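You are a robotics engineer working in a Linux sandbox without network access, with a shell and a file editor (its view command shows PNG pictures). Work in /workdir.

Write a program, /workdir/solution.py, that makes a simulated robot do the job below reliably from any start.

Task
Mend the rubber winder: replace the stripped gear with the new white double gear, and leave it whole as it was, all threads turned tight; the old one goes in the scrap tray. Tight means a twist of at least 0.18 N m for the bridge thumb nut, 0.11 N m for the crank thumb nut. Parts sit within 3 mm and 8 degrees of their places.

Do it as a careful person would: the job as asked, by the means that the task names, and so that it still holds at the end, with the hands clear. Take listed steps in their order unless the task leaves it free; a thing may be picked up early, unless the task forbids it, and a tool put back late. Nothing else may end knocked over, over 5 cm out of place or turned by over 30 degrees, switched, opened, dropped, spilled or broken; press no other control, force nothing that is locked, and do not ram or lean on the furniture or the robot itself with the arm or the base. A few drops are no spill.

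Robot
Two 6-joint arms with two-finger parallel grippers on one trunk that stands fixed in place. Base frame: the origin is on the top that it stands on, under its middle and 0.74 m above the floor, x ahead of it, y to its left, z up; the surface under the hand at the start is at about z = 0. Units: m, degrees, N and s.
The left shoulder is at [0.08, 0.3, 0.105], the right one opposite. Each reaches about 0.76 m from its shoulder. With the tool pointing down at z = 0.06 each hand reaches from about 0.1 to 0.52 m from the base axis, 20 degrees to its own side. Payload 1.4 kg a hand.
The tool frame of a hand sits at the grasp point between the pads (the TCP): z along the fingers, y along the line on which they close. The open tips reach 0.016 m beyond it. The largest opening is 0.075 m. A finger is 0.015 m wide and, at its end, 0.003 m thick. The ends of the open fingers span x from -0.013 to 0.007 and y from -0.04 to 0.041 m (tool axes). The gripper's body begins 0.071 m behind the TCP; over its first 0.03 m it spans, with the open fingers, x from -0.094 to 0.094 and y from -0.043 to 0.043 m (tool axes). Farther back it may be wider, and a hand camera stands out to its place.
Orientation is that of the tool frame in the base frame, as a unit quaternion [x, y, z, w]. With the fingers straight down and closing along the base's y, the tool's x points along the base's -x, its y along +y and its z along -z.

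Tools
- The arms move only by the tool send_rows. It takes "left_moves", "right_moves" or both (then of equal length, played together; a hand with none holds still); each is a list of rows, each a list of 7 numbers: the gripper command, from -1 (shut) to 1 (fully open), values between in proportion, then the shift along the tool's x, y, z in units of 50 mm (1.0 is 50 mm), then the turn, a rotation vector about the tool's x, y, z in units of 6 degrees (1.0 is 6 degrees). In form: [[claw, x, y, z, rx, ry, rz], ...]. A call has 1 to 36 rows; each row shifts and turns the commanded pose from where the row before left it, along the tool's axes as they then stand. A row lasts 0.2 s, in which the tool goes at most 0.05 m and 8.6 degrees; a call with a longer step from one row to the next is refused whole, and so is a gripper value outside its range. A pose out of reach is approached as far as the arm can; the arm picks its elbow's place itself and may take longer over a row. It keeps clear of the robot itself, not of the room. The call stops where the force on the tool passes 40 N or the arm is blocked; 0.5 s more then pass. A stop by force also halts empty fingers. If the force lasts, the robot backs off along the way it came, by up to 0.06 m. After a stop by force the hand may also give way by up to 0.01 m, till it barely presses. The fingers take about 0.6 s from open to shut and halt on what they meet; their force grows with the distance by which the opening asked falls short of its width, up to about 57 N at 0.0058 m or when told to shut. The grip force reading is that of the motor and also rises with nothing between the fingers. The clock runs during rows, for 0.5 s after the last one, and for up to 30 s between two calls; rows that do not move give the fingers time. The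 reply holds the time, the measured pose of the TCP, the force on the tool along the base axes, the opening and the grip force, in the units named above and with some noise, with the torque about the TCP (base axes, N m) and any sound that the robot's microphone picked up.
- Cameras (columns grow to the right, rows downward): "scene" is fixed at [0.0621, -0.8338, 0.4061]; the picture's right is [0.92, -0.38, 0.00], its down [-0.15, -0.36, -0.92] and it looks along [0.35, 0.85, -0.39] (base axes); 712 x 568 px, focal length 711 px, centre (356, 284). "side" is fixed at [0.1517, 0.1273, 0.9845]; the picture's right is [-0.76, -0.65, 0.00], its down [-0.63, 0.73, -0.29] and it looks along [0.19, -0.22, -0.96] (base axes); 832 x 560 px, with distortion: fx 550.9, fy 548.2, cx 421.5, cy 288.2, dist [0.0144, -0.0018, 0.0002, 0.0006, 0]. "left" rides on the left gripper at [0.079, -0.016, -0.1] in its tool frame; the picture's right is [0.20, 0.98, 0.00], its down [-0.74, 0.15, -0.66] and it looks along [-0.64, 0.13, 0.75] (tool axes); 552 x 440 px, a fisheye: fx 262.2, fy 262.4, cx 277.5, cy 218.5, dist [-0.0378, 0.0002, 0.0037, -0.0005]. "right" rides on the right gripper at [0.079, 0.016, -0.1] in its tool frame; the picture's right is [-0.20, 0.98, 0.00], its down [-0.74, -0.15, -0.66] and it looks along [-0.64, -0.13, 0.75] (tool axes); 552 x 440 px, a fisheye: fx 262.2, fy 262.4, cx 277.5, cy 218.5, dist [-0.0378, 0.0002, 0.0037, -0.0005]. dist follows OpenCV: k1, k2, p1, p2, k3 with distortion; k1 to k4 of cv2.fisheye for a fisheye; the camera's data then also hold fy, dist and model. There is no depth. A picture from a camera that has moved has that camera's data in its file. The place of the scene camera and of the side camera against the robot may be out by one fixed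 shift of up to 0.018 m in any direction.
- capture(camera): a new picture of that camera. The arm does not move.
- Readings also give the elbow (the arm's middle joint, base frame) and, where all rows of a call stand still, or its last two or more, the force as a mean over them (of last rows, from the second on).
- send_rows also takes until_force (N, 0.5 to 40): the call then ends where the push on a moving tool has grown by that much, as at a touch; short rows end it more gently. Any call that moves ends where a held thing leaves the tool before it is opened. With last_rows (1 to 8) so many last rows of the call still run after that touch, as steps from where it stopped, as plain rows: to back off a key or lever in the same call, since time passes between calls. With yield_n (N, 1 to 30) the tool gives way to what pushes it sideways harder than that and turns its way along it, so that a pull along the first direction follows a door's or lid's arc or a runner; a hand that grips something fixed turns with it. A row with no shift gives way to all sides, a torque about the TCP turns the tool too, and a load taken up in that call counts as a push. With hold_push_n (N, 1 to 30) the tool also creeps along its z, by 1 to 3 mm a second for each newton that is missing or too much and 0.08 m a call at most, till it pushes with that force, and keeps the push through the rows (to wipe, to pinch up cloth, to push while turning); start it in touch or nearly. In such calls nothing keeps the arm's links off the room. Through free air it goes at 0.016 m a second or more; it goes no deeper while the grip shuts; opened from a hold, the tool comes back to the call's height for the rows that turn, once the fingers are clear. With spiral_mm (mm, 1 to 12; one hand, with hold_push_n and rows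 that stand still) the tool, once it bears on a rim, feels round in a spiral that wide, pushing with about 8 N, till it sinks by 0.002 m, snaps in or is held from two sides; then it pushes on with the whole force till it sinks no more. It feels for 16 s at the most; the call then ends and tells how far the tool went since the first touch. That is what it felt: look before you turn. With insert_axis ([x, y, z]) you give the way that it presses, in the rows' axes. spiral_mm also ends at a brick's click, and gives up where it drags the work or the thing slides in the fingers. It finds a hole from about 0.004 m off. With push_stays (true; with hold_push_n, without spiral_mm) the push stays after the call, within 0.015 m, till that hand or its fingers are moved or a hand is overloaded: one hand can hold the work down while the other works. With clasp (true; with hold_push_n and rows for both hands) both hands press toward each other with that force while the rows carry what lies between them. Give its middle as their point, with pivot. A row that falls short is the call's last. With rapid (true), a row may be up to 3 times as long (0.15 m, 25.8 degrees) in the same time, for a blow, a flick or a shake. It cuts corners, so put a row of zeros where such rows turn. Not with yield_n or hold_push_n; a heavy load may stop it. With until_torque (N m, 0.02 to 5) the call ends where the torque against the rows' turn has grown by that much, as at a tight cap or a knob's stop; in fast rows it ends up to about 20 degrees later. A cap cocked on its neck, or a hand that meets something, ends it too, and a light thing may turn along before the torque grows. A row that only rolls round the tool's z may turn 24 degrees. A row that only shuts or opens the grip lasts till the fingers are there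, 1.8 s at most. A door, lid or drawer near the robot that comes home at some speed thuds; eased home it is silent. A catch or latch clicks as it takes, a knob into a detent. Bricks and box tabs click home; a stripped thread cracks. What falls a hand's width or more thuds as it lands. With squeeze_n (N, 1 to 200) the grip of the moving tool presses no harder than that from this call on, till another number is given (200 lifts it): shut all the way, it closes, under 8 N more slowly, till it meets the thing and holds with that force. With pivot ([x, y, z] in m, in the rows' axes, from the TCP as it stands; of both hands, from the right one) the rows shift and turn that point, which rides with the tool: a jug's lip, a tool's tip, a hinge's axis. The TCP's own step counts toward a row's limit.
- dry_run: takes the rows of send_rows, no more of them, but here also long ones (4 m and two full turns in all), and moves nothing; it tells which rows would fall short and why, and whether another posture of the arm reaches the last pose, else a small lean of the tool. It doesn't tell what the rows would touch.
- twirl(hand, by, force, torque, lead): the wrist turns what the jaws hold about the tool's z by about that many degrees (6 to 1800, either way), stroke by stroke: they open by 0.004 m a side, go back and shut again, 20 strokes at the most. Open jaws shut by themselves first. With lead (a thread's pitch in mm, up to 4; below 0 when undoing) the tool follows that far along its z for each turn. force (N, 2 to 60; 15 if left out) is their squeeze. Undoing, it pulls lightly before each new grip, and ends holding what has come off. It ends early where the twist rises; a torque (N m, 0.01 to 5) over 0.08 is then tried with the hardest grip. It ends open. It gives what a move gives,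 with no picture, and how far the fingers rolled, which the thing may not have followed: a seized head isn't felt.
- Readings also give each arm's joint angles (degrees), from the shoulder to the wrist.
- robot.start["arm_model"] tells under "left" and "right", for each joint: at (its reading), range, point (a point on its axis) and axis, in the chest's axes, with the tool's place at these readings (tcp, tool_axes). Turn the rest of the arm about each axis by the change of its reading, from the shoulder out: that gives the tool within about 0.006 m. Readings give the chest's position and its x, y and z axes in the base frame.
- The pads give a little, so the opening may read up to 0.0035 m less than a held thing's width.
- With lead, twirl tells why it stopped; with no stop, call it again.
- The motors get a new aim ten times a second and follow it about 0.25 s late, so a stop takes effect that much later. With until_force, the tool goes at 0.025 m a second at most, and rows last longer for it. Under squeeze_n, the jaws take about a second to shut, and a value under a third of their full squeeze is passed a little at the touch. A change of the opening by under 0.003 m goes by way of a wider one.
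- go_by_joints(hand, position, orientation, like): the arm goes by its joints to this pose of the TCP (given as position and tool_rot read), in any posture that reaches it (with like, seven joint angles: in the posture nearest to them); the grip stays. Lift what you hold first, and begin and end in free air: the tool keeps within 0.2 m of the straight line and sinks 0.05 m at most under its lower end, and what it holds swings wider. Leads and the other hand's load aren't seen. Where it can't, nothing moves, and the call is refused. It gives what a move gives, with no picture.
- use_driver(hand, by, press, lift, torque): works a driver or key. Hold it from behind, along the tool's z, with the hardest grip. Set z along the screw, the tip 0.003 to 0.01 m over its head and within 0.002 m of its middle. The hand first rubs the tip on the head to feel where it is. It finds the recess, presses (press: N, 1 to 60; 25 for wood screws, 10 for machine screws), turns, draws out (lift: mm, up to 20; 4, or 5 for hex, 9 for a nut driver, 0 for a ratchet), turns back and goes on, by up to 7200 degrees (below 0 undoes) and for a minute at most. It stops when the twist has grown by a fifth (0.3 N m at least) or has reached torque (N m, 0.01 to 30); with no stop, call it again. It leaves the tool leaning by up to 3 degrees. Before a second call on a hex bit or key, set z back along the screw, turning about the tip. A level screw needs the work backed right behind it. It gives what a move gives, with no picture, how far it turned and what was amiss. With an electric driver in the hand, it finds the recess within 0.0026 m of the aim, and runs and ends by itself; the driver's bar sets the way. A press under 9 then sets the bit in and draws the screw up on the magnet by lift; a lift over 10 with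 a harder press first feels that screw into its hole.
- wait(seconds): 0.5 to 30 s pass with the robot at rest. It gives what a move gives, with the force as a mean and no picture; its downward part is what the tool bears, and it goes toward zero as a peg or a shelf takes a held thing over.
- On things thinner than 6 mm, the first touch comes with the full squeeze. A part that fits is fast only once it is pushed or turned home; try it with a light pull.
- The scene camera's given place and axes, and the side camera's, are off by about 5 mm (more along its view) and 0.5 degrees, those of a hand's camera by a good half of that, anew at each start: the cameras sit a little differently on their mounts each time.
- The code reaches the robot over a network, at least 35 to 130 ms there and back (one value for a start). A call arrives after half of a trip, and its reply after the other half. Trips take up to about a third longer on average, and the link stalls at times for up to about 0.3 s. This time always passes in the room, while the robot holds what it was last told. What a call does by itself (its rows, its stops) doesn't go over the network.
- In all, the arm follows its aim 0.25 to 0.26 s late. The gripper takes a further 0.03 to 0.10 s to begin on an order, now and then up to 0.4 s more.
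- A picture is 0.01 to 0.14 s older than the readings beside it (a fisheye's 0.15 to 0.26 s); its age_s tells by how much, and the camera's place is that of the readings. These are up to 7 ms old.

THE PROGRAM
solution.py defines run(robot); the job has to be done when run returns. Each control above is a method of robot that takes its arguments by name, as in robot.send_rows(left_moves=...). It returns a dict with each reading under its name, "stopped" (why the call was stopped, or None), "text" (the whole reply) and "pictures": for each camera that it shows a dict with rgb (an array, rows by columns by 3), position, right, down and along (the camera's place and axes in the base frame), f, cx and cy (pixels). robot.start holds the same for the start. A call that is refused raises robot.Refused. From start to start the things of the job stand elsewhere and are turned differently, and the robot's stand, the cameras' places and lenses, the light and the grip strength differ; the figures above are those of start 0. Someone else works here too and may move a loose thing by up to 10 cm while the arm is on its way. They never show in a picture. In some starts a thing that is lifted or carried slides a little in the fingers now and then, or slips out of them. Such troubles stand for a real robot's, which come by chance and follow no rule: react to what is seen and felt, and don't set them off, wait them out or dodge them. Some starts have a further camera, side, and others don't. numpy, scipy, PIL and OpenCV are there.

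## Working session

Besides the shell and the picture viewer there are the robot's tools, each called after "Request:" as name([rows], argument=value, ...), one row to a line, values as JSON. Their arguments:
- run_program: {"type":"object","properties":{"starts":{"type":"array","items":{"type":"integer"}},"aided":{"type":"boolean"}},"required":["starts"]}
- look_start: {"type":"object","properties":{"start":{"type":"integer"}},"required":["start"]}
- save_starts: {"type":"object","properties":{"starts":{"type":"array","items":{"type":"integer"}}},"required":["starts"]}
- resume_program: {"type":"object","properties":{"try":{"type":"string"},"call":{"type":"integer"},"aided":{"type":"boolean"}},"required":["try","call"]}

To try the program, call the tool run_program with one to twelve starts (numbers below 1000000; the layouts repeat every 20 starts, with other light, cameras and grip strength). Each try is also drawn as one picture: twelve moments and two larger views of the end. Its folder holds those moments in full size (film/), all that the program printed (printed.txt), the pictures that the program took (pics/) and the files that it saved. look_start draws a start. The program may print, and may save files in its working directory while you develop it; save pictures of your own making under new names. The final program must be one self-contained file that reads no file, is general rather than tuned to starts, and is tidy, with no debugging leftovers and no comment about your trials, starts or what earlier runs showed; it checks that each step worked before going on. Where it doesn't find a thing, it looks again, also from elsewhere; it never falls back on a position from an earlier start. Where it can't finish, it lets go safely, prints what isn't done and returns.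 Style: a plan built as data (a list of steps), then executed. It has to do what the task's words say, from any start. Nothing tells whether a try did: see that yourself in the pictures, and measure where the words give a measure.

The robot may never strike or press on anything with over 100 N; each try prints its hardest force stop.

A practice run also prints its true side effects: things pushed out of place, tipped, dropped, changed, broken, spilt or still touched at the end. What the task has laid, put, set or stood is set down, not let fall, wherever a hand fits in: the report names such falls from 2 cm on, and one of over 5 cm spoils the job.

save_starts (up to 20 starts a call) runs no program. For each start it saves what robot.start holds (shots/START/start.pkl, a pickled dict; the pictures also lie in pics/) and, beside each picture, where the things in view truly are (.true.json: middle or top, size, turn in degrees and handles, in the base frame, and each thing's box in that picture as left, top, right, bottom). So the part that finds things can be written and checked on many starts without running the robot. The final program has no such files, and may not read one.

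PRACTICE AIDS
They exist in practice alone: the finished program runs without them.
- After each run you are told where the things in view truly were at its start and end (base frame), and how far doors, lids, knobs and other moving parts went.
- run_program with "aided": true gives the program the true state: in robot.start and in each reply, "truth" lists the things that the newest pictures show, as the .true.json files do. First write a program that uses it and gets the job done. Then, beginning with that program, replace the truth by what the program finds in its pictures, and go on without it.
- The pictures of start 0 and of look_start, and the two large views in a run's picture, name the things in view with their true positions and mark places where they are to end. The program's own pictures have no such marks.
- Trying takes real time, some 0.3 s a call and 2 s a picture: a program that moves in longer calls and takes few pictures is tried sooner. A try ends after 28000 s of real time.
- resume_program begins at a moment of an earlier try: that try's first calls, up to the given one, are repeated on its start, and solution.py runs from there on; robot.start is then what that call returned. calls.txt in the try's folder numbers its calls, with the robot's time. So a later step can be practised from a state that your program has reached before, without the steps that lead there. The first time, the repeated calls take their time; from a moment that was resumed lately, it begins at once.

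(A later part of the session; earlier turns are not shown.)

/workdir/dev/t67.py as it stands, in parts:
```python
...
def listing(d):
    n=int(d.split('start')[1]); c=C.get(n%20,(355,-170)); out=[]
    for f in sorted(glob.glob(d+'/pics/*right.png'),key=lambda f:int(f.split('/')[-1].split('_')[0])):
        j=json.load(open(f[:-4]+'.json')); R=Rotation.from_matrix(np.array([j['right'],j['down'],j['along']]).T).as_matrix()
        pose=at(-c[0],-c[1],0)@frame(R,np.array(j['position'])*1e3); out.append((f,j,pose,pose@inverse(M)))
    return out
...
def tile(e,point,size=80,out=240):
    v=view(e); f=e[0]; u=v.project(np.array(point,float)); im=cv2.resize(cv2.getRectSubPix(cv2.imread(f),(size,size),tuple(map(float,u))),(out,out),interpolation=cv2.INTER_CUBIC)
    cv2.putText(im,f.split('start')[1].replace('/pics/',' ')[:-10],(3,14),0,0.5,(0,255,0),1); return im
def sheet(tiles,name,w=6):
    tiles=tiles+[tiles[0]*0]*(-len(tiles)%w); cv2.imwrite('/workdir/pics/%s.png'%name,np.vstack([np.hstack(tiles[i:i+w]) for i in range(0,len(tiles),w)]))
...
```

```bash
cd /workdir; cat src/d_hand.py
```

```text
# ---------------------------------------------------------------- hands

class Hand:
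    """One arm with its camera. The readings are some degrees off, so the hand learns from each
    picture of the mat where it truly is; and its joints drag, so each is led ahead of its goal."""
    RUN_UP = np.radians([1.2, 2.8, 1.5, 1.6, 1.6, 1.6])
    SLUGGISH = np.array([0, 0, 0, 0.45, 0.45, 0.45])
    STIFFNESS = np.array([80, 80, 80, 10, 10, 10]) * 1e3

    def __init__(self, robot, side):
        self.robot, self.side = robot, side
        self.chain = Chain(robot.start, side)
        self.take(robot.start)
        self.aim = self.reported
        self.claw = 1.0
        self.mount = inverse(self.reported) @ View(robot.start["pictures"][side]).reported
        self.base = np.eye(4)
        self.offsets = np.zeros(6)
        self.fixes = []
        self.sag, self.sense = np.zeros(6), np.zeros(6)
        self.load, self.grasp, self.width = None, np.eye(4), 0.0

    def take(self, reply):
        def reading(name):
            return np.array(reply[f"{self.side}_{name}"])

        self.reply = reply
        self.reported = frame(Rotation.from_quat(reading("tool_rot")).as_matrix(), reading("position") * 1e3)
        self.joints = self.chain.solve(self.reported, np.radians(reading("joint angles"))[Chain.JOINTS])
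        self.opening = float(reading("opening")) * 1e3
        self.twist = float(reading("wrist_torque") @ self.reported[:3, 2])

    def pose_at(self, joints):
        return self.base @ self.chain.forward(joints + self.offsets)[0]

    @property
    def pose(self):
        return self.pose_at(self.joints)

    @property
    def held(self):
        """The pose of the part in the jaws."""
        return self.pose @ self.grasp

    @property
    def foot(self):
        return apply(self.base, self.chain.points[SWING])

    @property
    def drag(self):
        """How far each joint trails its aim; the shoulder's friction grows with the reach."""
        return np.radians([0.3, self.bearing(self.pose[:3, 3])[1] / 310, 0.7, 0.55, 0.6, 0.6])

    def bearing(self, place):
        """The yaw at which the camera is on the shoulder's side, and the distance from the shoulder."""
        x, y = place[0] - self.foot[0], place[1] - self.foot[1]
        return np.degrees(np.arctan2(y, x)), np.hypot(x, y)

    def gripper(self, tool, opening):
        mirror = [1, np.sign(self.mount[1, 3]), 1, 1]
        return fingers(tool, opening) + [placed(piece.faces * mirror, tool) for piece in PALM]

    def bodies(self, tool):
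        """The gripper and what it holds, as convex bodies."""
        held = self.load.shape.bodies(tool @ self.grasp) if self.load else []
        return held + self.gripper(tool, max(self.opening, 37.5 * (self.claw + 1)))

    def resting_joints(self, tool):
        """Joint angles from which those for a pose are easily found."""
        bearing = self.bearing(tool[:3, 3])[0]
        return np.radians([bearing, 20, 90, 70, 90, wrap(bearing - yaw_of(tool))])

    def joints_for(self, goal, near):
        """The readings at which the tool is at `goal`, leaning outward if the wrist bends no farther."""
        limit = self.chain.high[PITCH] - np.radians(1.8) + self.offsets[PITCH]
        near = self.chain.solve(inverse(self.base) @ goal, near + self.offsets, limit) - self.offsets
        margin = np.radians(1.0)
        if (near < self.chain.low + margin).any() or (near > self.chain.high - margin).any():
            raise Trouble("a place is out of reach")
        return near

    def strain(self, tool):
        """How far a pose takes the wrist into the last degrees before its limits; 0 if it is reached with ease."""
        try:
            left = np.degrees(self.chain.high - np.abs(self.joints_for(tool, self.resting_joints(tool))))
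        except Trouble:
            return np.inf
        return max(0.0, 4 - left[PITCH], 10 - left[ROLL])

    def line(self, start, goal, step=30.0):
        """Joint angles, row by row, along a straight line from the angles `start` to a pose."""
        first = self.pose_at(start)
        way = gap(first, goal)
        count = int(np.ceil(max(np.linalg.norm(way[:3]) / step, np.degrees(np.linalg.norm(way[3:])) / 7, 1)))
        path = [start]
        for k in range(1, count + 1):
            path.append(self.joints_for(moved(first, way * k / count), path[-1]))
        return path[1:]

    def rows_to(self, aims, rapid=False):
        rows, last, longest = [], self.aim, np.array([48, np.radians(8.4)]) * (3 if rapid else 1)
        for aim in aims:
            way = gap(last, aim)
            count = max(1, int(np.ceil((np.linalg.norm(way.reshape(2, 3), axis=1) / longest).max())))
            for _ in range(count):
                rows.append([self.claw, *way[:3] @ last[:3, :3] / 50 / count, *np.degrees(way[3:] @ last[:3, :3]) / 6 / count])
                last = moved(last, way / count)
        return rows

    def rows_along(self, path, rapid=False):
        """Rows that follow joint angles, each joint led by its drag and the wrist by its sluggishness."""
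        aims, trailing, drag = [], self.joints, self.drag
        self.sense = np.zeros(6)
        for joints, coming in zip(path, path[1:] + path[-1:]):
            joints = joints + self.SLUGGISH * (coming - joints)
            under_way = np.abs(joints - trailing) > np.radians(0.08)
            self.sense = np.where(under_way, np.sign(joints - trailing), self.sense)
            trailing = np.where(under_way, joints, trailing)
            led = np.clip(joints + self.sag + self.sense * drag, self.chain.low + 0.01, self.chain.high - 0.01)
            aims.append(self.chain.forward(led)[0])
        return self.rows_to(aims + aims[-1:], rapid)

    def jaw_rows(self, opening):
        self.claw = float(np.clip(opening / 37.5 - 1, -1, 1))
        return [[self.claw, 0, 0, 0, 0, 0, 0]]

    def send(self, rows, **options):
        rows = [[float(number) for number in row] for row in rows]
        for first in range(0, len(rows), 36):
            self.take(self.robot.send_rows(**{f"{self.side}_moves": rows[first:first + 36]}, **options))
            for row in np.array(rows[first:first + 36]):
                self.aim = self.aim @ frame(turn(np.radians(6 * row[4:])), 50 * row[1:4])
            self.note("send")
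            halted = self.reply["stopped"] or "out of reach" in self.reply["text"] and "a place is out of reach"
            if halted:
                self.aim_anew()
            if self.load and self.opening < max(self.width - 7, SHUT):
                part, self.load = self.load, None
                part.pose, part.lost = raised(self.held, MAT_Z - part.shape.lowest(self.held)), True
                raise Trouble(f"the {part.name} has slipped out")
            if halted:
                raise Trouble(f"the {self.side} arm halted: {halted}")

    def aim_anew(self):
        """Rows count from the pose last told, which drifts and is not known after a halt; so the arm is told one."""
        self.aim = self.reported
        with suppress(self.robot.Refused):
            position, orientation, joints = (list(map(float, self.reply[f"{self.side}_{name}"]))
                                             for name in ("position", "tool_rot", "joint angles"))
            self.take(self.robot.go_by_joints(hand=self.side, position=position, orientation=orientation, like=joints))

    def drive(self, path, learn=False):
        """Follows joint angles; in free air, what the joints fall short by is kept for the next time."""
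        self.send(self.rows_along(path))
        self.note("drive", path=path, learn=learn, sense=self.sense, sag=self.sag.copy())
        if learn:
            short = np.clip(path[-1] - self.joints, -0.015, 0.015) * (self.sense != 0)
            self.sag = np.clip(self.sag + 0.35 * short, -0.045, 0.045)

    def go(self, *goals, step=30.0):
        path = [self.joints]
        for goal in goals:
            path += self.line(path[-1], goal, step)
        self.drive(path[1:])

    def run_up(self, joints, which):
        """A short run that ends at `joints`: a joint that sticks cannot make a tiny step."""
        return [joints - self.RUN_UP * which * share for share in (1, 1, 0.7, 0.4, 0.17, 0)]

    def lifted(self, joints, height):
        """The joint angles with the shoulder alone turned to lift the tool by `height`."""
        rate = self.chain.forward(joints + self.offsets)[1][2, SHOULDER]
        return joints + np.eye(6)[SHOULDER] * height / rate

    def hover(self, goal, height, *via):
        """Goes by the poses `via` to where lowering the shoulder by `height` leads to `goal`."""
        path = [self.joints]
        for pose in via:
            path += self.line(path[-1], pose)
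        last = self.run_up(self.lifted(self.joints_for(goal, path[-1]), height), 1)
        self.drive(path[1:] + self.line(path[-1], self.pose_at(last[0])) + last[1:], learn=True)

    def solve_partly(self, goal, point, joints, free):
        """Turns only the joints `free` to bring a point in tool axes to its place at `goal`: with the
        shoulder alone to its height; with the wrist too, to the place itself and to the goal's heading."""
        wanted = [2] if len(free) == 1 else [0, 1, 2, 5]
        goal, joints = inverse(self.base) @ goal @ at(*point), joints.copy()
        for _ in range(4):
            pose, slope = self.chain.forward(joints + self.offsets)
            slope[:3] += np.cross(slope[3:].T, pose[:3, :3] @ point).T
            joints[free] += np.linalg.solve(slope[np.ix_(wanted, free)], gap(pose @ at(*point), goal)[wanted])
        return joints

    def line_up(self, goal, point, height, slack, heading_slack=1.5):
        """Brings the hand to where the shoulder alone lowers `point` (in tool axes) to its place at
        `goal`. True if it was there already, within `slack` each way and `heading_slack`."""
        for attempt in range(5):
            end = self.joints_for(goal, self.joints)
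            off = np.abs(self.lifted(end, height) - self.joints) > np.radians([0.6, 0.7, 1.0, 99, 99, 99]) * (0.5 + slack)
            end[:3] = np.where(off, end, self.joints)[:3]
            end = self.solve_partly(goal, point, end, [SHOULDER, PITCH, YAW, ROLL])
            if end[PITCH] > self.chain.high[PITCH] - np.radians(0.8):
                end, off[:3] = self.joints_for(goal, self.joints), True
            end = self.lifted(end, height)
            allowed = [slack / 240, slack / 190, min(np.radians(heading_slack), slack / 60)]
            off[3:] = np.abs(end - self.joints)[3:] > allowed
            self.note("miss", miss=gap(self.pose_at(self.solve_partly(goal, point, self.joints, [1])) @ at(*point), goal @ at(*point)), off=off)
            if not off.any():
                return attempt == 0
            self.drive(self.run_up(np.where(off, end, self.joints), off), learn=True)
        return False

    def lower(self, goal, point, beyond, slack=np.inf):
        """Lowers the shoulder alone, so that friction keeps the other joints lined up, aiming `beyond`
        the goal and then farther till it is within `slack` of it. Gives the height that is left."""
        end = self.solve_partly(goal, point, self.joints, [SHOULDER])
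        if np.linalg.norm(apply(self.pose_at(end), point) - apply(goal, point)) > 5:
            raise Trouble(f"the {self.side} hand does not get to its place")
        for _ in range(3):
            end = self.solve_partly(raised(goal, -beyond), point, self.joints, [SHOULDER])
            count = int(np.clip(np.degrees(np.abs(end - self.joints).max()) / 0.5, 3, 10))
            self.drive([self.joints + (end - self.joints) * k / count for k in range(1, count + 1)])
            left = (apply(self.pose, point) - apply(goal, point))[2]
            if left < slack:
                break
            beyond += min(left, 6)
        return left

    def stir(self, pose, radius, rock):
        """Leads the held part once round `pose` by the wrist, rocking it to and fro by `rock` degrees."""
        angles = np.linspace(0, 2 * np.pi, 12)
        poses = [at(radius * np.cos(angle), radius * np.sin(angle), 0) @ pose @ at(0, 0, 0, rock * np.sin(angle))
                 for angle in angles]
        self.drive([self.solve_partly(each @ inverse(self.grasp), self.grasp[:3, 3], self.joints, [SHOULDER, PITCH, YAW, ROLL])
                    for each in poses])

    def pressing(self, pose, force):
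        """The joint angles to aim at, so that the held part presses with a force (N) where it stands at `pose`."""
        joints = self.joints_for(pose @ inverse(self.grasp), self.joints)
        tool, slope = self.chain.forward(joints + self.offsets)
        return joints + (slope[:3].T + np.cross(slope[3:].T, tool[:3, :3] @ self.grasp[:3, 3])) @ force / self.STIFFNESS

    def coax(self, pose, way):
        """Tips the held part toward `way` and pushes it there, so that the pin's edge dips into the hole;
        then draws it back till that edge catches, and rights it."""
        path = []
        for row in range(1, 23):
            tilt, push, down = (np.interp(row, [0, 4, 6, 14, 16, 22], keys) for keys in (
                [0, 7, 7, 7, 7, 0], [0, 4, 4, -4, -4, 0], [2.3, 2.3, 2.3, 2.3, 2.3, 5]))
            tipped = shifted(pose, at(*pose[:3, 3]), np.r_[0, 0, 0, np.cross(UP, way) * tilt])
            path.append(self.pressing(tipped, way * push - UP * down))
        self.drive(path)

    def grip(self, opening=None, squeeze=None):
        """Eases the arm where it stands and sets the jaws; with no opening, they shut."""
        rows = self.rows_along([self.joints])[:-1] + self.jaw_rows(opening or 0.0) * 2
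        self.send(rows, **({"squeeze_n": squeeze} if squeeze else {}))

    def swing_rows(self, place, start, end, speed=80.0):
        """Rows that turn the upright tool about its z, from one yaw to another, as it moves to `place`."""
        first, count = self.pose[:3, 3], int(np.ceil(abs(end - start) / (0.2 * speed))) + 1
        shares = np.arange(1, count + 1) / count
        path = [self.joints]
        for share in shares - np.sin(2 * np.pi * shares) / (4 * np.pi):
            goal = tool_at(*first + (place - first) * min(1.0, 3 * share), start + (end - start) * share)
            path.append(self.joints_for(goal, path[-1]))
        return self.rows_along(path[1:], rapid=True)

    def picture(self):
        view = View(self.robot.capture(camera=self.side)["pictures"][self.side])
        view.pose = self.pose @ self.mount
        return view

    def look(self):
        """Takes a picture and learns from the mat in it where the hand is."""
        view = self.picture()
        pose = view.fit_to_mat(view.pose, inverse(self.mount)[:3, 3])
        self.note("look", view=view, fit=pose)
        likely = [np.inf, np.inf, 18] + [np.radians(6 if self.fixes else 15)] * 3
        view.placed = pose is not None and (np.abs(gap(view.pose, pose)) < likely).all()
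        if view.placed:
            view.pose = pose
            self.fixes.append((self.joints, pose))
            self.calibrate()
        view.fingers = fingers(self.pose, self.opening)
        return view

    def calibrate(self):
        """Fits the arm's base and joint offsets to all pictures, then the offsets to the newest."""
        tools = [(joints, pose @ inverse(self.mount)) for joints, pose in self.fixes[-60:]]
        scale = np.array([1, 1, 1, 200, 200, 200.0])
        for _ in range(2):
            slopes, misses = [], []
            for joints, tool in tools:
                pose, slope = self.chain.forward(joints + self.offsets)
                slopes.append(np.hstack([np.eye(6)[:, :3], slope]) * scale[:, None])
                misses.append(gap(pose, inverse(self.base) @ tool) * scale)
            slopes.append(np.eye(9)[3:] * 30)
            misses.append(-self.offsets * 30)
            step = np.linalg.lstsq(np.vstack(slopes), np.concatenate(misses), rcond=None)[0]
            self.base, self.offsets = self.base @ at(*step[:3]), self.offsets + step[3:]
        joints, tool = tools[-1]
        self.offsets = self.chain.solve(inverse(self.base) @ tool, joints + self.offsets) - joints

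    def note(self, *args, **data):
        pass
```

```bash
cd /workdir; grep -n "CRANK\b\|DRIVE_GEAR" -A5 src/c_shape.py | head -60; cat dev/t68.py; cd dev; python t68.py 030_start234 598 684
```

```text
259:DRIVE_GEAR = Shape(BLACK, Prism(teeth(30, 6), 11.7, 17.95, *lightening_holes()), Prism(circle(6), 0, 12.2, circle(3.1)),
260-                   Prism(circle(8.7), 18.3, 29.1), Prism(circle(6.4), 29.1, 35.8), Prism(box(5, 5), 35.8, 57.9, circle(3.1)))
261-BRIDGE = Shape(RED, Prism(box(18, 90, 0, 8), 0, 4.95, circle(7.3, 0, -29), *(circle(3.1, 0, y) for y in (77, 51, 11, -77))))
262:CRANK = Shape(STEEL, Prism(np.vstack([circle(10.1)[16:], [10.1, 0], circle(7, 0, 50.5)[:17]]), 18.5, 25, box(5.05, 5.05)),
263-              Prism(circle(10.1), 0, 24.9), Prism(circle(7.5, 0, 50.5), 31.3, 48.3), Prism(circle(5.5, 0, 50.5), 48.3, 51))
264-TRAY = Shape(BRASS, Prism(box(50, 65, 0, 8), 1.5, 24.5, box(47, 62, 0, 5)))
265-
266-# The winder's frame: deck, plate, blocks, posts, axles and pinion. And the mat with its pegs and blocks.
267-FRAME = Shape(RED, Prism(box(30.1, 90.1, 0, 5), 48.5, 52.6), Prism(box(50.1, 95.1), 10.1, 17.7),
from t67 import *
for e in listing('/workdir/runs/'+sys.argv[1]):
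    n=int(e[0].split('/')[-1].split('_')[0])
    if int(sys.argv[2])<=n<=int(sys.argv[3]): print('%d:%s y%.0f l%.0f'%(n,e[3][:3,3].round().astype(int),yaw_of(e[3]),180-tilt_of(e[3])),end='; ')
print()
599:[ -4 -34 165] y90 l18; 601:[  1 -32 133] y90 l15; 609:[  2 -32 115] y91 l15; 612:[  2 -33 136] y91 l15; 616:[  0   0 194] y24 l8; 618:[  2  -7 192] y-26 l7; 620:[  2  -7 195] y73 l7; 622:[  2  -6 207] y83 l9; 624:[  3  -6 205] y23 l11; 626:[  2  -6 202] y-36 l8; 630:[ -1 -34 133] y91 l16; 633:[  2 -32 134] y91 l16; 636:[  2 -32 117] y91 l15; 638:[  1 -32 166] y91 l15; 640:[-27 169  57] y90 l18; 642:[-29 170  57] y90 l18; 644:[-30 170  42] y90 l17; 646:[-29 170  36] y90 l17; 649:[-29 169  58] y90 l17; 651:[  1 -28 183] y19 l5; 653:[-26 170  52] y89 l18; 655:[-27 172  53] y89 l19; 658:[-29 169  33] y89 l16; 660:[-29 169  55] y89 l16; 662:[ -3 -33 163] y90 l18; 667:[ -3 -34 163] y90 l18; 670:[ -3 -35 164] y90 l18; 672:[ -2 -35 164] y90 l18; 674:[  2 -33 132] y90 l15; 678:[  2 -33 112] y90 l15; 681:[  2 -33 135] y90 l15; 684:[  85 -131   47] y0 l3; 
```

```bash
cd /workdir/dev; cat > t71.py <<'E'
from t67 import *
def get(run,n): return [e for e in listing('/workdir/runs/'+run) if int(e[0].split('/')[-1].split('_')[0])==n][0]
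T=[tile(get('030_start234',n),[0,-22,108],130,400) for n in (609,612,636,678,681,674)]
sheet(T,'m3',3)
E
python t71.py; grep -n "" ../runs/030_start234/calls.txt | sed -n '599,613p;672,682p' | cut -c1-260; python t68.py 030_start236 588 900
```

```text
599:599 1272.7 s send_rows
600:600 1274.1 s send_rows
601:601 1274.2 s capture
602:602 1276.0 s send_rows
603:603 1276.1 s capture
604:604 1281.0 s send_rows
605:605 1281.1 s capture
606:606 1283.4 s send_rows
607:607 1285.4 s send_rows
608:608 1287.4 s send_rows
609:609 1289.4 s send_rows
610:610 1289.4 s capture
611:611 1291.7 s send_rows
612:612 1291.8 s capture
613:613 1294.1 s send_rows
672:672 1418.9 s send_rows
673:673 1423.1 s send_rows
674:674 1423.2 s capture
675:675 1427.8 s send_rows
676:676 1432.0 s send_rows
677:677 1436.2 s send_rows
678:678 1440.5 s send_rows
679:679 1444.7 s send_rows
680:680 1448.9 s send_rows
681:681 1448.9 s capture
682:682 1453.4 s send_rows
589:[ -1 -30 136] y89 l19; 597:[ -1 -30 118] y88 l18; 600:[  0 -30 142] y88 l18; 604:[ -3   7 195] y23 l8; 606:[  2  -2 197] y-28 l8; 608:[ -4   0 194] y71 l7; 610:[ -3  -1 204] y81 l9; 612:[ -1  -1 206] y22 l11; 614:[  1  -3 207] y-38 l10; 618:[ -4 -32 133] y88 l20; 620:[ -2 -29 134] y88 l21; 623:[ -1 -30 117] y88 l19; 625:[  0 -29 165] y88 l19; 627:[-36 173  56] y89 l22; 630:[-36 174  57] y89 l22; 634:[-35 175  57] y89 l23; 636:[-37 174  39] y89 l21; 638:[-36 174  37] y89 l22; 641:[-37 173  59] y89 l22; 643:[ -2 -26 185] y17 l6; 645:[-34 174  51] y88 l21; 647:[-35 176  52] y88 l22; 650:[-37 174  38] y88 l20; 652:[-38 172  57] y88 l20; 654:[ -7 -32 169] y87 l23; 656:[ -2 -30 137] y87 l20; 664:[ -1 -30 118] y87 l18; 667:[ -1 -30 141] y87 l18; 671:[ -3   8 196] y23 l9; 673:[  2   0 198] y-28 l8; 675:[ -3   0 194] y71 l7; 677:[ -4   0 204] y81 l9; 679:[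 -1  -1 204] y22 l10; 681:[  2  -2 207] y-38 l9; 685:[ -3 -29 134] y86 l20; 688:[ -2 -29 117] y87 l19; 690:[ -3 -29 165] y87 l18; 692:[-35 174  57] y88 l21; 697:[-36 175  58] y89 l22; 699:[-36 175  58] y89 l22; 701:[-35 174  58] y88 l22; 703:[-36 174  40] y89 l20; 705:[-36 173  36] y88 l21; 708:[-36 173  58] y88 l21; 710:[ -2 -25 184] y16 l5; 712:[-33 174  54] y88 l22; 714:[-35 176  55] y88 l22; 717:[-37 174  37] y89 l20; 719:[-36 174  57] y88 l21; 721:[-37 173  76] y89 l20; 723:[ -5 -29 176] y86 l22; 726:[ -5 -30 177] y86 l23; 729:[ -5 -30 177] y86 l22; 732:[ -5 -31 176] y86 l22; 734:[  0 -30 148] y86 l19; 743:[ -1 -31 130] y85 l18; 746:[ -2 -32 151] y85 l18; 750:[ -3   4 198] y22 l9; 752:[  1  -4 199] y-30 l8; 754:[ -3  -5 196] y70 l8; 756:[ -1  -1 205] y80 l9; 758:[  0  -1 205] y21 l10; 761:[  2  -3 205] y-39 l9; 764:[ -2 -30 134] y83 l21; 766:[ -3 -29 135] y83 l21; 769:[ -1 -30 117] y83 l19; 771:[ -3 -29 164] y83 l19; 773:[-35 175  56] y88 l23; 777:[-36 175  57] y88 l23; 779:[-37 175  38] y89 l22; 781:[-36 175  36] y88 l23; 784:[-37 175  58] y89 l23; 786:[ -2 -23 185] y16 l6; 788:[-33 177  54] y89 l22; 790:[-34 177  54] y89 l22; 793:[-37 176  36] y89 l20; 795:[-37 175  57] y89 l20; 801:[ -3   6 196] y21 l9; 803:[-23 107 159] y-12 l3; 806:[-27 105 152] y88 l2; 808:[-29 137 103] y102 l3; 810:[-28 138 159] y42 l6; 812:[-25 136 151] y-18 l3; 815:[-23 166  60] y93 l6; 818:[-24 164  43] y93 l5; 820:[-24 164  63] y93 l5; 822:[-80 227  92] y60 l36; 826:[-80 226  87] y60 l32; 828:[-100  211  142] y7 l3; 830:[-101  210  142] y107 l4; 832:[-90 215 102] y117 l3; 834:[-90 216 104] y56 l3; 836:[-87 218 106] y-3 l4; 838:[-111  205   58] y39 l3; 841:[-113  202   59] y39 l3; 844:[-112  203   59] y39 l3; 847:[-114  201   36] y39 l4; 849:[-115  199   54] y39 l4; 851:[-35 177  57] y89 l20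; 857:[-34 178  58] y89 l21; 861:[-35 178  58] y89 l20; 863:[-37 176  40] y89 l18; 865:[-37 177  35] y89 l18; 868:[-38 176  58] y89 l18; 870:[ -3 -24 184] y17 l5; 872:[-33 177  55] y88 l22; 874:[-34 178  55] y89 l22; 877:[-37 176  36] y89 l20; 879:[-38 174  55] y89 l20; 881:[ -6 -29 165] y82 l22; 883:[ -6 -30 165] y82 l22; 888:[ -6 -30 165] y82 l22; 890:[ -1 -28 129] y83 l19; 894:[ -2 -28 115] y82 l19; 899:[ -4 -29 135] y88 l19; 
```

View /workdir/pics/m3.png

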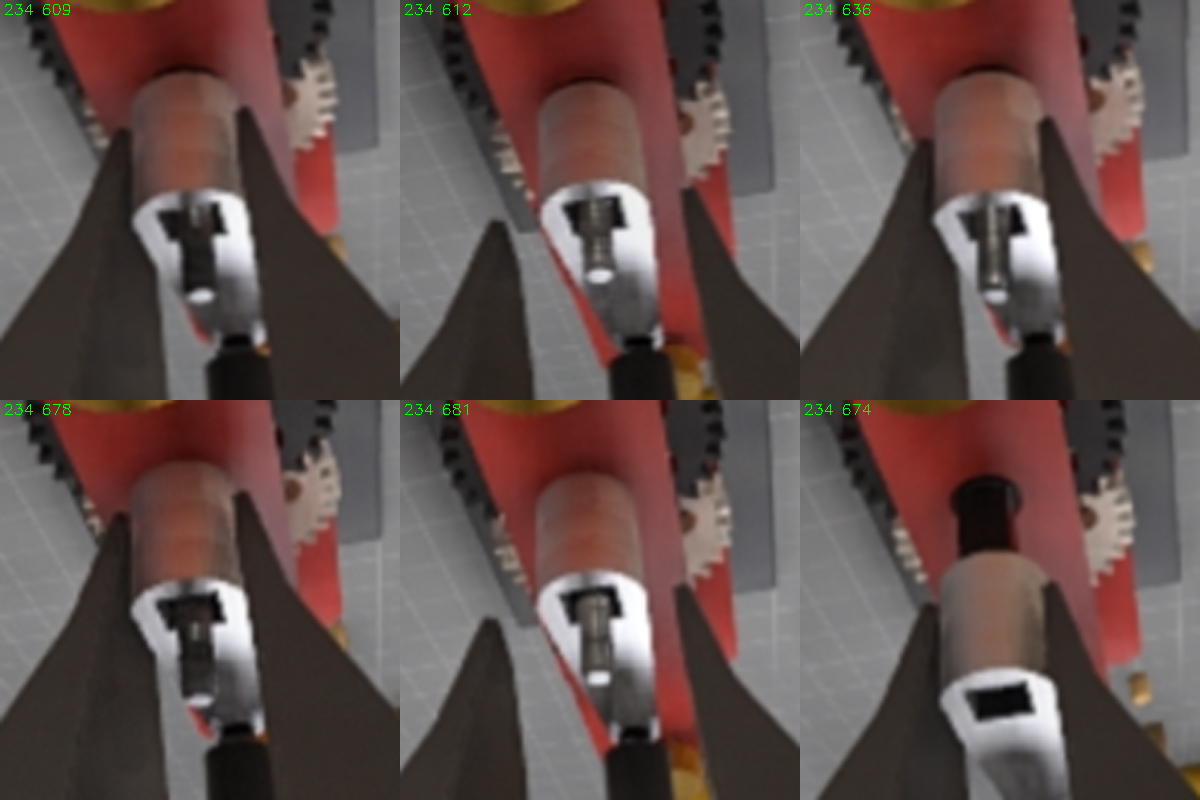

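```bash
cd /workdir; cat dev/harness.py; cat dev/sol_drops.py; cat dev/build.py; cat dev/ed.py; grep -n "def shifted" -A8 src/a_base.py; grep -n "def fit" -A42 src/c_shape.py
```

```text
"""practice harness: counts calls, logs, pickles the job between steps"""
import pickle,os,sys,glob,types,numpy as np,time,traceback
np.set_printoptions(precision=2,suppress=True,linewidth=200)
def load_core():
    m=types.ModuleType('core'); sys.modules['core']=m
    src=''.join(open(f).read() for f in sorted(glob.glob('/workdir/src/[a-z]_*.py')))
    open('core_used.py','w').write(src) if 'runs' in os.getcwd() else None
    exec(compile(src,'core_used.py','exec'),m.__dict__); return m
core=load_core()
class Proxy:
    def __init__(s,robot,n=0): s._r=robot; s.n=n; s.start=robot.start; s.Refused=robot.Refused; s.t=0; s.truth=None; s.npic=0
    def __getattr__(s,k):
        if k.startswith('_'): raise AttributeError(k)
        f=getattr(s._r,k)
        def g(**kw):
            if k=='send_rows' and DROP and JOB:
                key=[x for x in kw if x.endswith('_moves')][0]; h=getattr(JOB[0],key[:-6]); rows=kw[key]
                if h.load and STEP[0] in DROP:
                    if DROP[STEP[0]]<len(rows):
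                        i=max(1,DROP.pop(STEP[0])); op=min(1,(h.opening+9)/37.5-1)
                        rows=rows[:i]+[[op]+r[1:] for r in rows[i:i+2]]+[[op]+[0.0]*6]*2+[[-1.0]+[0.0]*6]*2
                        s.n+=1; r=f(**dict(kw,**{key:rows[-36:]})); r['stopped']='test drop'; s.t=r['t']; ev(s.n,'TEST DROP',h.load.name); return r
                    DROP[STEP[0]]-=len(rows)
            if s.t>LIMIT[0]: raise TimeoutError('practice limit')
            s.n+=1; r=f(**kw); s.t=r.get('t',s.t)
            if 'truth' in r: s.truth=r['truth']
            if k=='capture': s.pic=list(r['pictures'].values())[0]
            txt=r.get('text','')
            if r.get('stopped') or any(w in txt for w in('hear','ound','thud','click','crack','out of reach')): ev('%d SAYS %s | %s'%(s.n,r.get('stopped'),[l for l in txt.split('\n') if any(w in l for w in('hear','ound','thud','click','crack','out of reach'))]))
            return r
        return g
    def __getstate__(s): return dict(n=s.n,t=s.t)
DROP={}; LIMIT=[1e9]; LOG=[]; STEP=['']; W0=[np.zeros(3)]
TN={'crank nut':'crank thumb nut','left nut':'bridge thumb nut','right nut':'bridge thumb nut','crank':'crank','bridge':'gear bridge','spacer':'spacer collar','drive gear':'drive gear','old gear':'stripped gear','new gear':'white double gear','tray':'scrap tray','frame':'winder frame','pegs':'-'}
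def ev(*a):
    if 'runs' in os.getcwd():
        with open('events.txt','a') as f: print(*a,file=f)
def f1(v): return '['+' '.join('%.1f'%x for x in v)+']'
def brief(P): return '%s y%.1f t%.1f'%(f1(P[:3,3]),core.yaw_of(P),core.tilt_of(P))
def true_of(truth,name,near):
    c=[t for t in truth or [] if t['name']==TN[name] and 'centre' in t]
    if not c: return 'T?'
    t=min(c,key=lambda t:np.linalg.norm(np.array(t['centre'])*1e3+W0[0]-near)); p=np.array(t['centre'])*1e3+W0[0]
    if name=='crank': a=np.radians(t['yaw']+90); p[:2]-=25.5*np.array([-np.sin(a),np.cos(a)])
    return 'T[%.0f %.0f %.1f] y%.0f t%d'%(p[0],p[1],p[2]-t['size'][2]*500,core.wrap(t['yaw']+90),t['tilt'])
D6=np.array([1,1,1,57.3,57.3,57.3])
def note(self,kind,**d):
    d.update(kind=kind,side=self.side,n=self.robot.n,t=self.robot.t,joints=self.joints,pose=self.pose,aim=self.aim,opening=self.opening,mount=self.mount,base=self.base,offsets=self.offsets,step=STEP[0],claw=self.claw,load=self.load and self.load.name,grasp=self.grasp,twist=self.twist)
    r=self.reply; d['F']=r.get(self.side+'_wrist_force'); d['Tq']=r.get(self.side+'_wrist_torque'); d['gf']=r.get(self.side+'_grip_force'); d['reported']=self.reported
    n=self.robot.n; truth=getattr(self.robot,'truth',None)
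    if 'view' in d:
        d.pop('view'); d['pic']={k:v for k,v in self.robot.pic.items() if k!='rgb'}; d['truth']=truth
        if JOB: d['poses']={k:p.pose for k,p in JOB[0].parts.items()}; d['lost']=[k for k,p in JOB[0].parts.items() if p.lost]
        if d['fit'] is None: ev(n,'NO GRID',brief(self.pose))
        else:
            c=core.gap(self.pose,d['fit']@core.inverse(self.mount))*D6
            if np.abs(c).max()>3.5: ev(n,'big correction',f1(c))
    elif kind=='match' and (d['part']!='frame' or d['score']<0.4): ev(n,'match',d['part'],brief(d['at']),'s%.2f c%s'%(d['score'],d['colour'] and round(d['colour'],2)),true_of(truth,d['part'],d['at'][:3,3]))
    elif kind=='grasp':
        g=core.inverse(d['was'])@d['slid']
        ev(n,'grasp',d['part'],brief(d['kept']),'s%.2f/%.2f'%d['scores'],'slid',f1(core.gap(d['was'],d['slid'])*D6),'op%.1f'%self.opening,true_of(truth,d['part'],d['kept'][:3,3]))
    elif kind in('probe','seat'): ev(n,kind,d['part'],f1(d['off']*D6),'F',d['F'])
    elif kind=='miss': ev(n,'   miss',f1(d['miss'][:2]),'%.1f'%np.degrees(d['miss'][5]),''.join('%d'%o for o in d['off']))
    elif kind=='say': ev(n,d['text'])
    LOG.append(d)
core.Hand.note=note; JOB=[]
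def save(job,name):
    for h in (job.right,job.left): h.reply={k:v for k,v in h.reply.items() if k!='pictures'}
    shapes={k:p.shape for k,p in job.parts.items()}
    for p in job.parts.values(): p.shape=None
    views,job.views=job.views,[]
    pickle.dump(job,open('state_%d.pkl'%job.right.robot.n,'wb')); pickle.dump(LOG,open('log.pkl','wb')); job.views=views
    for k,p in job.parts.items(): p.shape=shapes[k]
    ev('== %s: call %d t %.0f cpu %.0f'%(name,job.right.robot.n,job.right.robot.t,time.process_time())); STEP[0]=name
def origin(robot):
    c=[t['centre'] for t in robot.start.get('truth',[]) if t['name']=='winder frame']
    if c: W0[0]=-np.array([c[0][0],c[0][1],0])*1e3
def begin(robot):
    origin(robot); JOB[:]=[core.Job(Proxy(robot))]; return JOB[0]
def load(folder,n):
    job=pickle.load(open(glob.glob('/workdir/runs/%s/state_%d.pkl'%(folder,n))[0],'rb'))
    for k,p in core.make_parts().items():
        old=job.parts[k]; keep=old.pose,old.home; old.__dict__.update(p.__dict__); old.pose,old.home=keep
    return job
def resume(robot,folder,n):
    job=load(folder,n); p=Proxy(robot,n); origin(robot)
    job.right.robot=job.left.robot=p; JOB[:]=[job]
    for h in (job.right,job.left): h.take(robot.start) if h.side+'_position' in robot.start else 0
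    return job
def err(h,G):
    return core.gap(G,h.pose)*D6
def start_no(): return int(os.getcwd().split('start')[-1])
def play(job,plan=None,total=2300,each=650):
    for step,name in plan or core.PLAN:
        STEP[0]='%s %s'%(step.__name__,name)
        LIMIT[0]=min(total,job.right.robot.t+each)
        try: ok=job.attempt(step,job.parts[name])
        except TimeoutError: save(job,'timeout '+STEP[0]); print('TIMEOUT',STEP[0],job.right.robot.t); return False
        except Exception: ev('CRASH',traceback.format_exc()); save(job,'crash'); raise
        if not ok:
            save(job,'gave up '+STEP[0]); print('GAVE UP',STEP[0],job.right.robot.t); LIMIT[0]=1e9; job.give_up(); return False
        save(job,STEP[0])
    print('done',job.right.robot.t,'cpu',round(time.process_time())); return True
def probe_nuts(job):
    """after the job: how much farther do the nuts turn, at what reading, until the thread cracks"""
    c=core; hand=job.right; LIMIT[0]=1e9
    def tyaw(nut):
        hand.picture(); L=[t for t in hand.robot.truth if t['name']==TN[nut.name] and 'centre' in t]
        return min(L,key=lambda t:np.linalg.norm(np.array(t['centre'])*1e3+W0[0]-nut.middle))['yaw'] if L else np.nan
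    for name in ('right nut','left nut','crank nut'):
        nut=job.parts[name]; STEP[0]='probe '+name
        try:
            hand.aim_anew(); low,high=job.sweep(hand,nut); high=np.clip(hand.bearing(nut.middle)[0]+20,low+45,high); low=max(low,high-50)
            job.surround(hand,nut,high); place=job.swing_back(hand,nut,high); yaw=high; z=[]
            while yaw>low+5:
                hand.send(hand.swing_rows(place,yaw,yaw-5,30)); yaw-=5; z.append(-hand.twist)
            ev('PROBE',name,'free',np.array(z).round(2))
            for stroke in range(2):
                place=job.swing_back(hand,nut,high); yaw=high; hand.grip(None,200); out=[]; y0=tyaw(nut); h0=c.yaw_of(hand.pose)
                while yaw>low+3 and -hand.twist<0.9:
                    hand.send(hand.swing_rows(place,yaw,yaw-3,30)); yaw-=3
                    out.append('%.0f/%.0f/%.2f'%(h0-c.yaw_of(hand.pose),c.wrap(y0-tyaw(nut)),-hand.twist))
                    if 'crack' in hand.reply['text']: break
                ev('PROBE',name,' '.join(out)); big=-hand.twist>=0.9; hand.grip(nut.width+12,200)
                if big: break
            hand.go(c.raised(hand.pose,22),step=6)
        except c.Trouble as e: ev('PROBE trouble',e); hand.grip(nut.width+12,200); hand.go(c.raised(hand.pose,22),step=6)
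def curve(job,name,ways,squeeze=200,stop=0.95):
    c=core; hand=job.right; LIMIT[0]=1e9; nut=job.parts[name]
    def tyaw():
        hand.picture(); L=[t for t in hand.robot.truth if t['name']==TN[nut.name] and 'centre' in t]
        return min(L,key=lambda t:np.linalg.norm(np.array(t['centre'])*1e3+W0[0]-nut.middle))['yaw'] if L else np.nan
    hand.aim_anew(); low,high=job.sweep(hand,nut); high=np.clip(hand.bearing(nut.middle)[0]+20,low+45,high); low=max(low,high-50)
    job.surround(hand,nut,high); y0=tyaw()
    for way in ways:
        yaw=low if way>0 else high
        place=job.swing_back(hand,nut,yaw); hand.grip(None,squeeze); out=[]; h0=c.yaw_of(hand.pose)
        for k in range(15):
            try: hand.send(hand.swing_rows(place,yaw,yaw+3*way,30))
            except c.Trouble as e: out.append('halt')
            yaw+=3*way; tw=hand.twist
            out.append('%.0f/%.0f/%.2f'%(c.yaw_of(hand.pose)-h0,c.wrap(tyaw()-y0),tw))
            if abs(tw)>stop: break
        ev('CURVE',name,way,' '.join(out)); hand.grip(nut.width+12,200)
    hand.go(c.raised(hand.pose,22),step=6)
import sys; sys.path.insert(0,'/workdir/dev')
from harness import *
def run(robot):
    n=start_no(); r=np.random.default_rng(n); steps=['%s %s'%(s.__name__,p) for s,p in core.PLAN if s.__name__ not in('survey','screw','stand_clear','unscrew')]
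    first=n%12<5
    for s in (steps[:8] if first else steps[8:]):
        if r.random()<(0.85 if 'crank' in s[-5:] else 0.5): DROP[s]=int(r.integers(5,34))
    ev('DROPS',DROP); job=begin(robot)
    play(job,core.PLAN[:13] if first else None,total=3300,each=1100)
"""concatenates src into the self-contained solution.py, without the practice hooks"""
import glob,re,sys
src='\n'.join(open(f).read().strip('\n')+'\n\n' for f in sorted(glob.glob('/workdir/src/[a-z]_*.py')))
src=src.replace('\n    def note(self, *args, **data):\n        pass\n','')
src=''.join(l for l in src.splitlines(True) if '.note(' not in l and 'kept_share' not in l)
src=re.sub(r'\n{4,}','\n\n\n',src).rstrip('\n')+'\n'
assert 'note' not in src
compile(src,'solution.py','exec')
open(sys.argv[1] if len(sys.argv)>1 else '/workdir/solution.py','w').write(src)
print(len(src.splitlines()),'lines, longest',max(map(len,src.splitlines())))
def sub(f,a,b):
    if not f.endswith('.py'): f+='.py'
    s=open('/workdir/src/'+f).read(); assert s.count(a)==1,(f,s.count(a),a); open('/workdir/src/'+f,'w').write(s.replace(a,b))
64:def shifted(pose, about, amounts):
65-    """The pose after three shifts along and three turns (degrees) about the axes of `about`."""
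66-    amounts = np.asarray(amounts, float)
67-    steps = np.zeros(amounts.shape[:-1] + (4, 4)) + np.eye(4)
68-    steps[..., :3, :3], steps[..., :3, 3] = turn(np.radians(amounts[..., 3:])), amounts[..., :3]
69-    return about @ steps @ inverse(about) @ pose
70-
71-
72-def tool_at(x, y, z, yaw=0.0, lean=0.0):
168:    def fit(self, sights, pose, about, spreads, reaches=(0,) * 6):
169-        """Fits a pose to the edges in the sights, by shifts along and turns about the axes of `about`.
170-        `spreads` are the amounts to be expected, and up to `reaches` all amounts are tried first.
171-        Also gives, for each sight, the share of the edges that show."""
172-        tries = combinations(*map(around, reaches, [0.8] * 3 + [45 / self.radius] * 3))
173-        poses, merits = shifted(pose, about, tries), np.zeros(len(tries))
174-        turns = np.swapaxes(poses[:, :3, :3], 1, 2)
175-        for view, bodies in sights:
176-            points, ways = self.edges(view, bodies, pose, 260)
177-            if len(points) > 15:
178-                strength = view.edge_strength(*view.normals(points @ turns + poses[:, None, :3, 3], ways @ turns))
179-                merits += (strength / (strength + 0.015)).mean(1)
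180-        amounts, free = tries[merits.argmax()] * merits.any(), np.flatnonzero(spreads)
181-        for step, reach in enumerate((2.5, 2, 1.5, 1.5, 1.2, 1.2)):
182-            now, *beside = shifted(pose, about, amounts + np.vstack([np.zeros(6), 0.02 * np.eye(6)[free]]))
183-            if step % 3 == 0:
184-                edges = [self.edges(view, bodies, now) for view, bodies in sights]
185-            slopes, misses, trusts = [np.eye(len(free))], [-amounts[free]], [np.array(spreads, float)[free] ** -2]
186-            shares = np.zeros(len(sights))
187-            for index, ((view, _), (points, ways)) in enumerate(zip(sights, edges)):
188-                if len(points) >= 20:
189-                    pixels, normals = view.normals(apply(now, points), ways @ now[:3, :3].T)
190-                    miss, weights = view.nearest_edges(pixels, normals, reach)
191-                    slopes.append(np.stack([((view.project(apply(other, points)) - pixels) * normals).sum(1)
192-                                            for other in beside], 1) / 0.02)
193-                    misses.append(miss)
194-                    trusts.append(weights / (1 + (miss / (0.4 * reach)) ** 2) * 80 / len(points))
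195-                    shares[index] = (np.minimum(1, 4 * weights) * (np.abs(miss) < 0.7)).mean()
196-            amounts[free] += solve_weighted(np.vstack(slopes), np.concatenate(misses), np.concatenate(trusts))
197-        return shifted(pose, about, amounts), shares
198-
199-    def tumble(self, sights, guess, ground):
200-        """Poses above the ground, turned any way and with their middle near `guess`, that roughly fit the sights."""
201-        cell, half = int(np.clip(round(self.radius / 16), 1, 3)), 20
202-        offsets = combinations(*[around(10 + 4 * cell, 1.0 + 0.5 * cell)] * 3)
203-        maps = [view.windows(self.colour, cell, half) for view, _ in sights]
204-        shifts = [np.clip(np.round((view.project(guess + offsets) - view.project(guess)) / cell).astype(int) + half,
205-                          0, 2 * half).T for view, _ in sights]
206-
207-        def best(found, count):
208-            return sorted(found, key=lambda each: -each[0])[:count]
209-
210-        def tried(pose):
```

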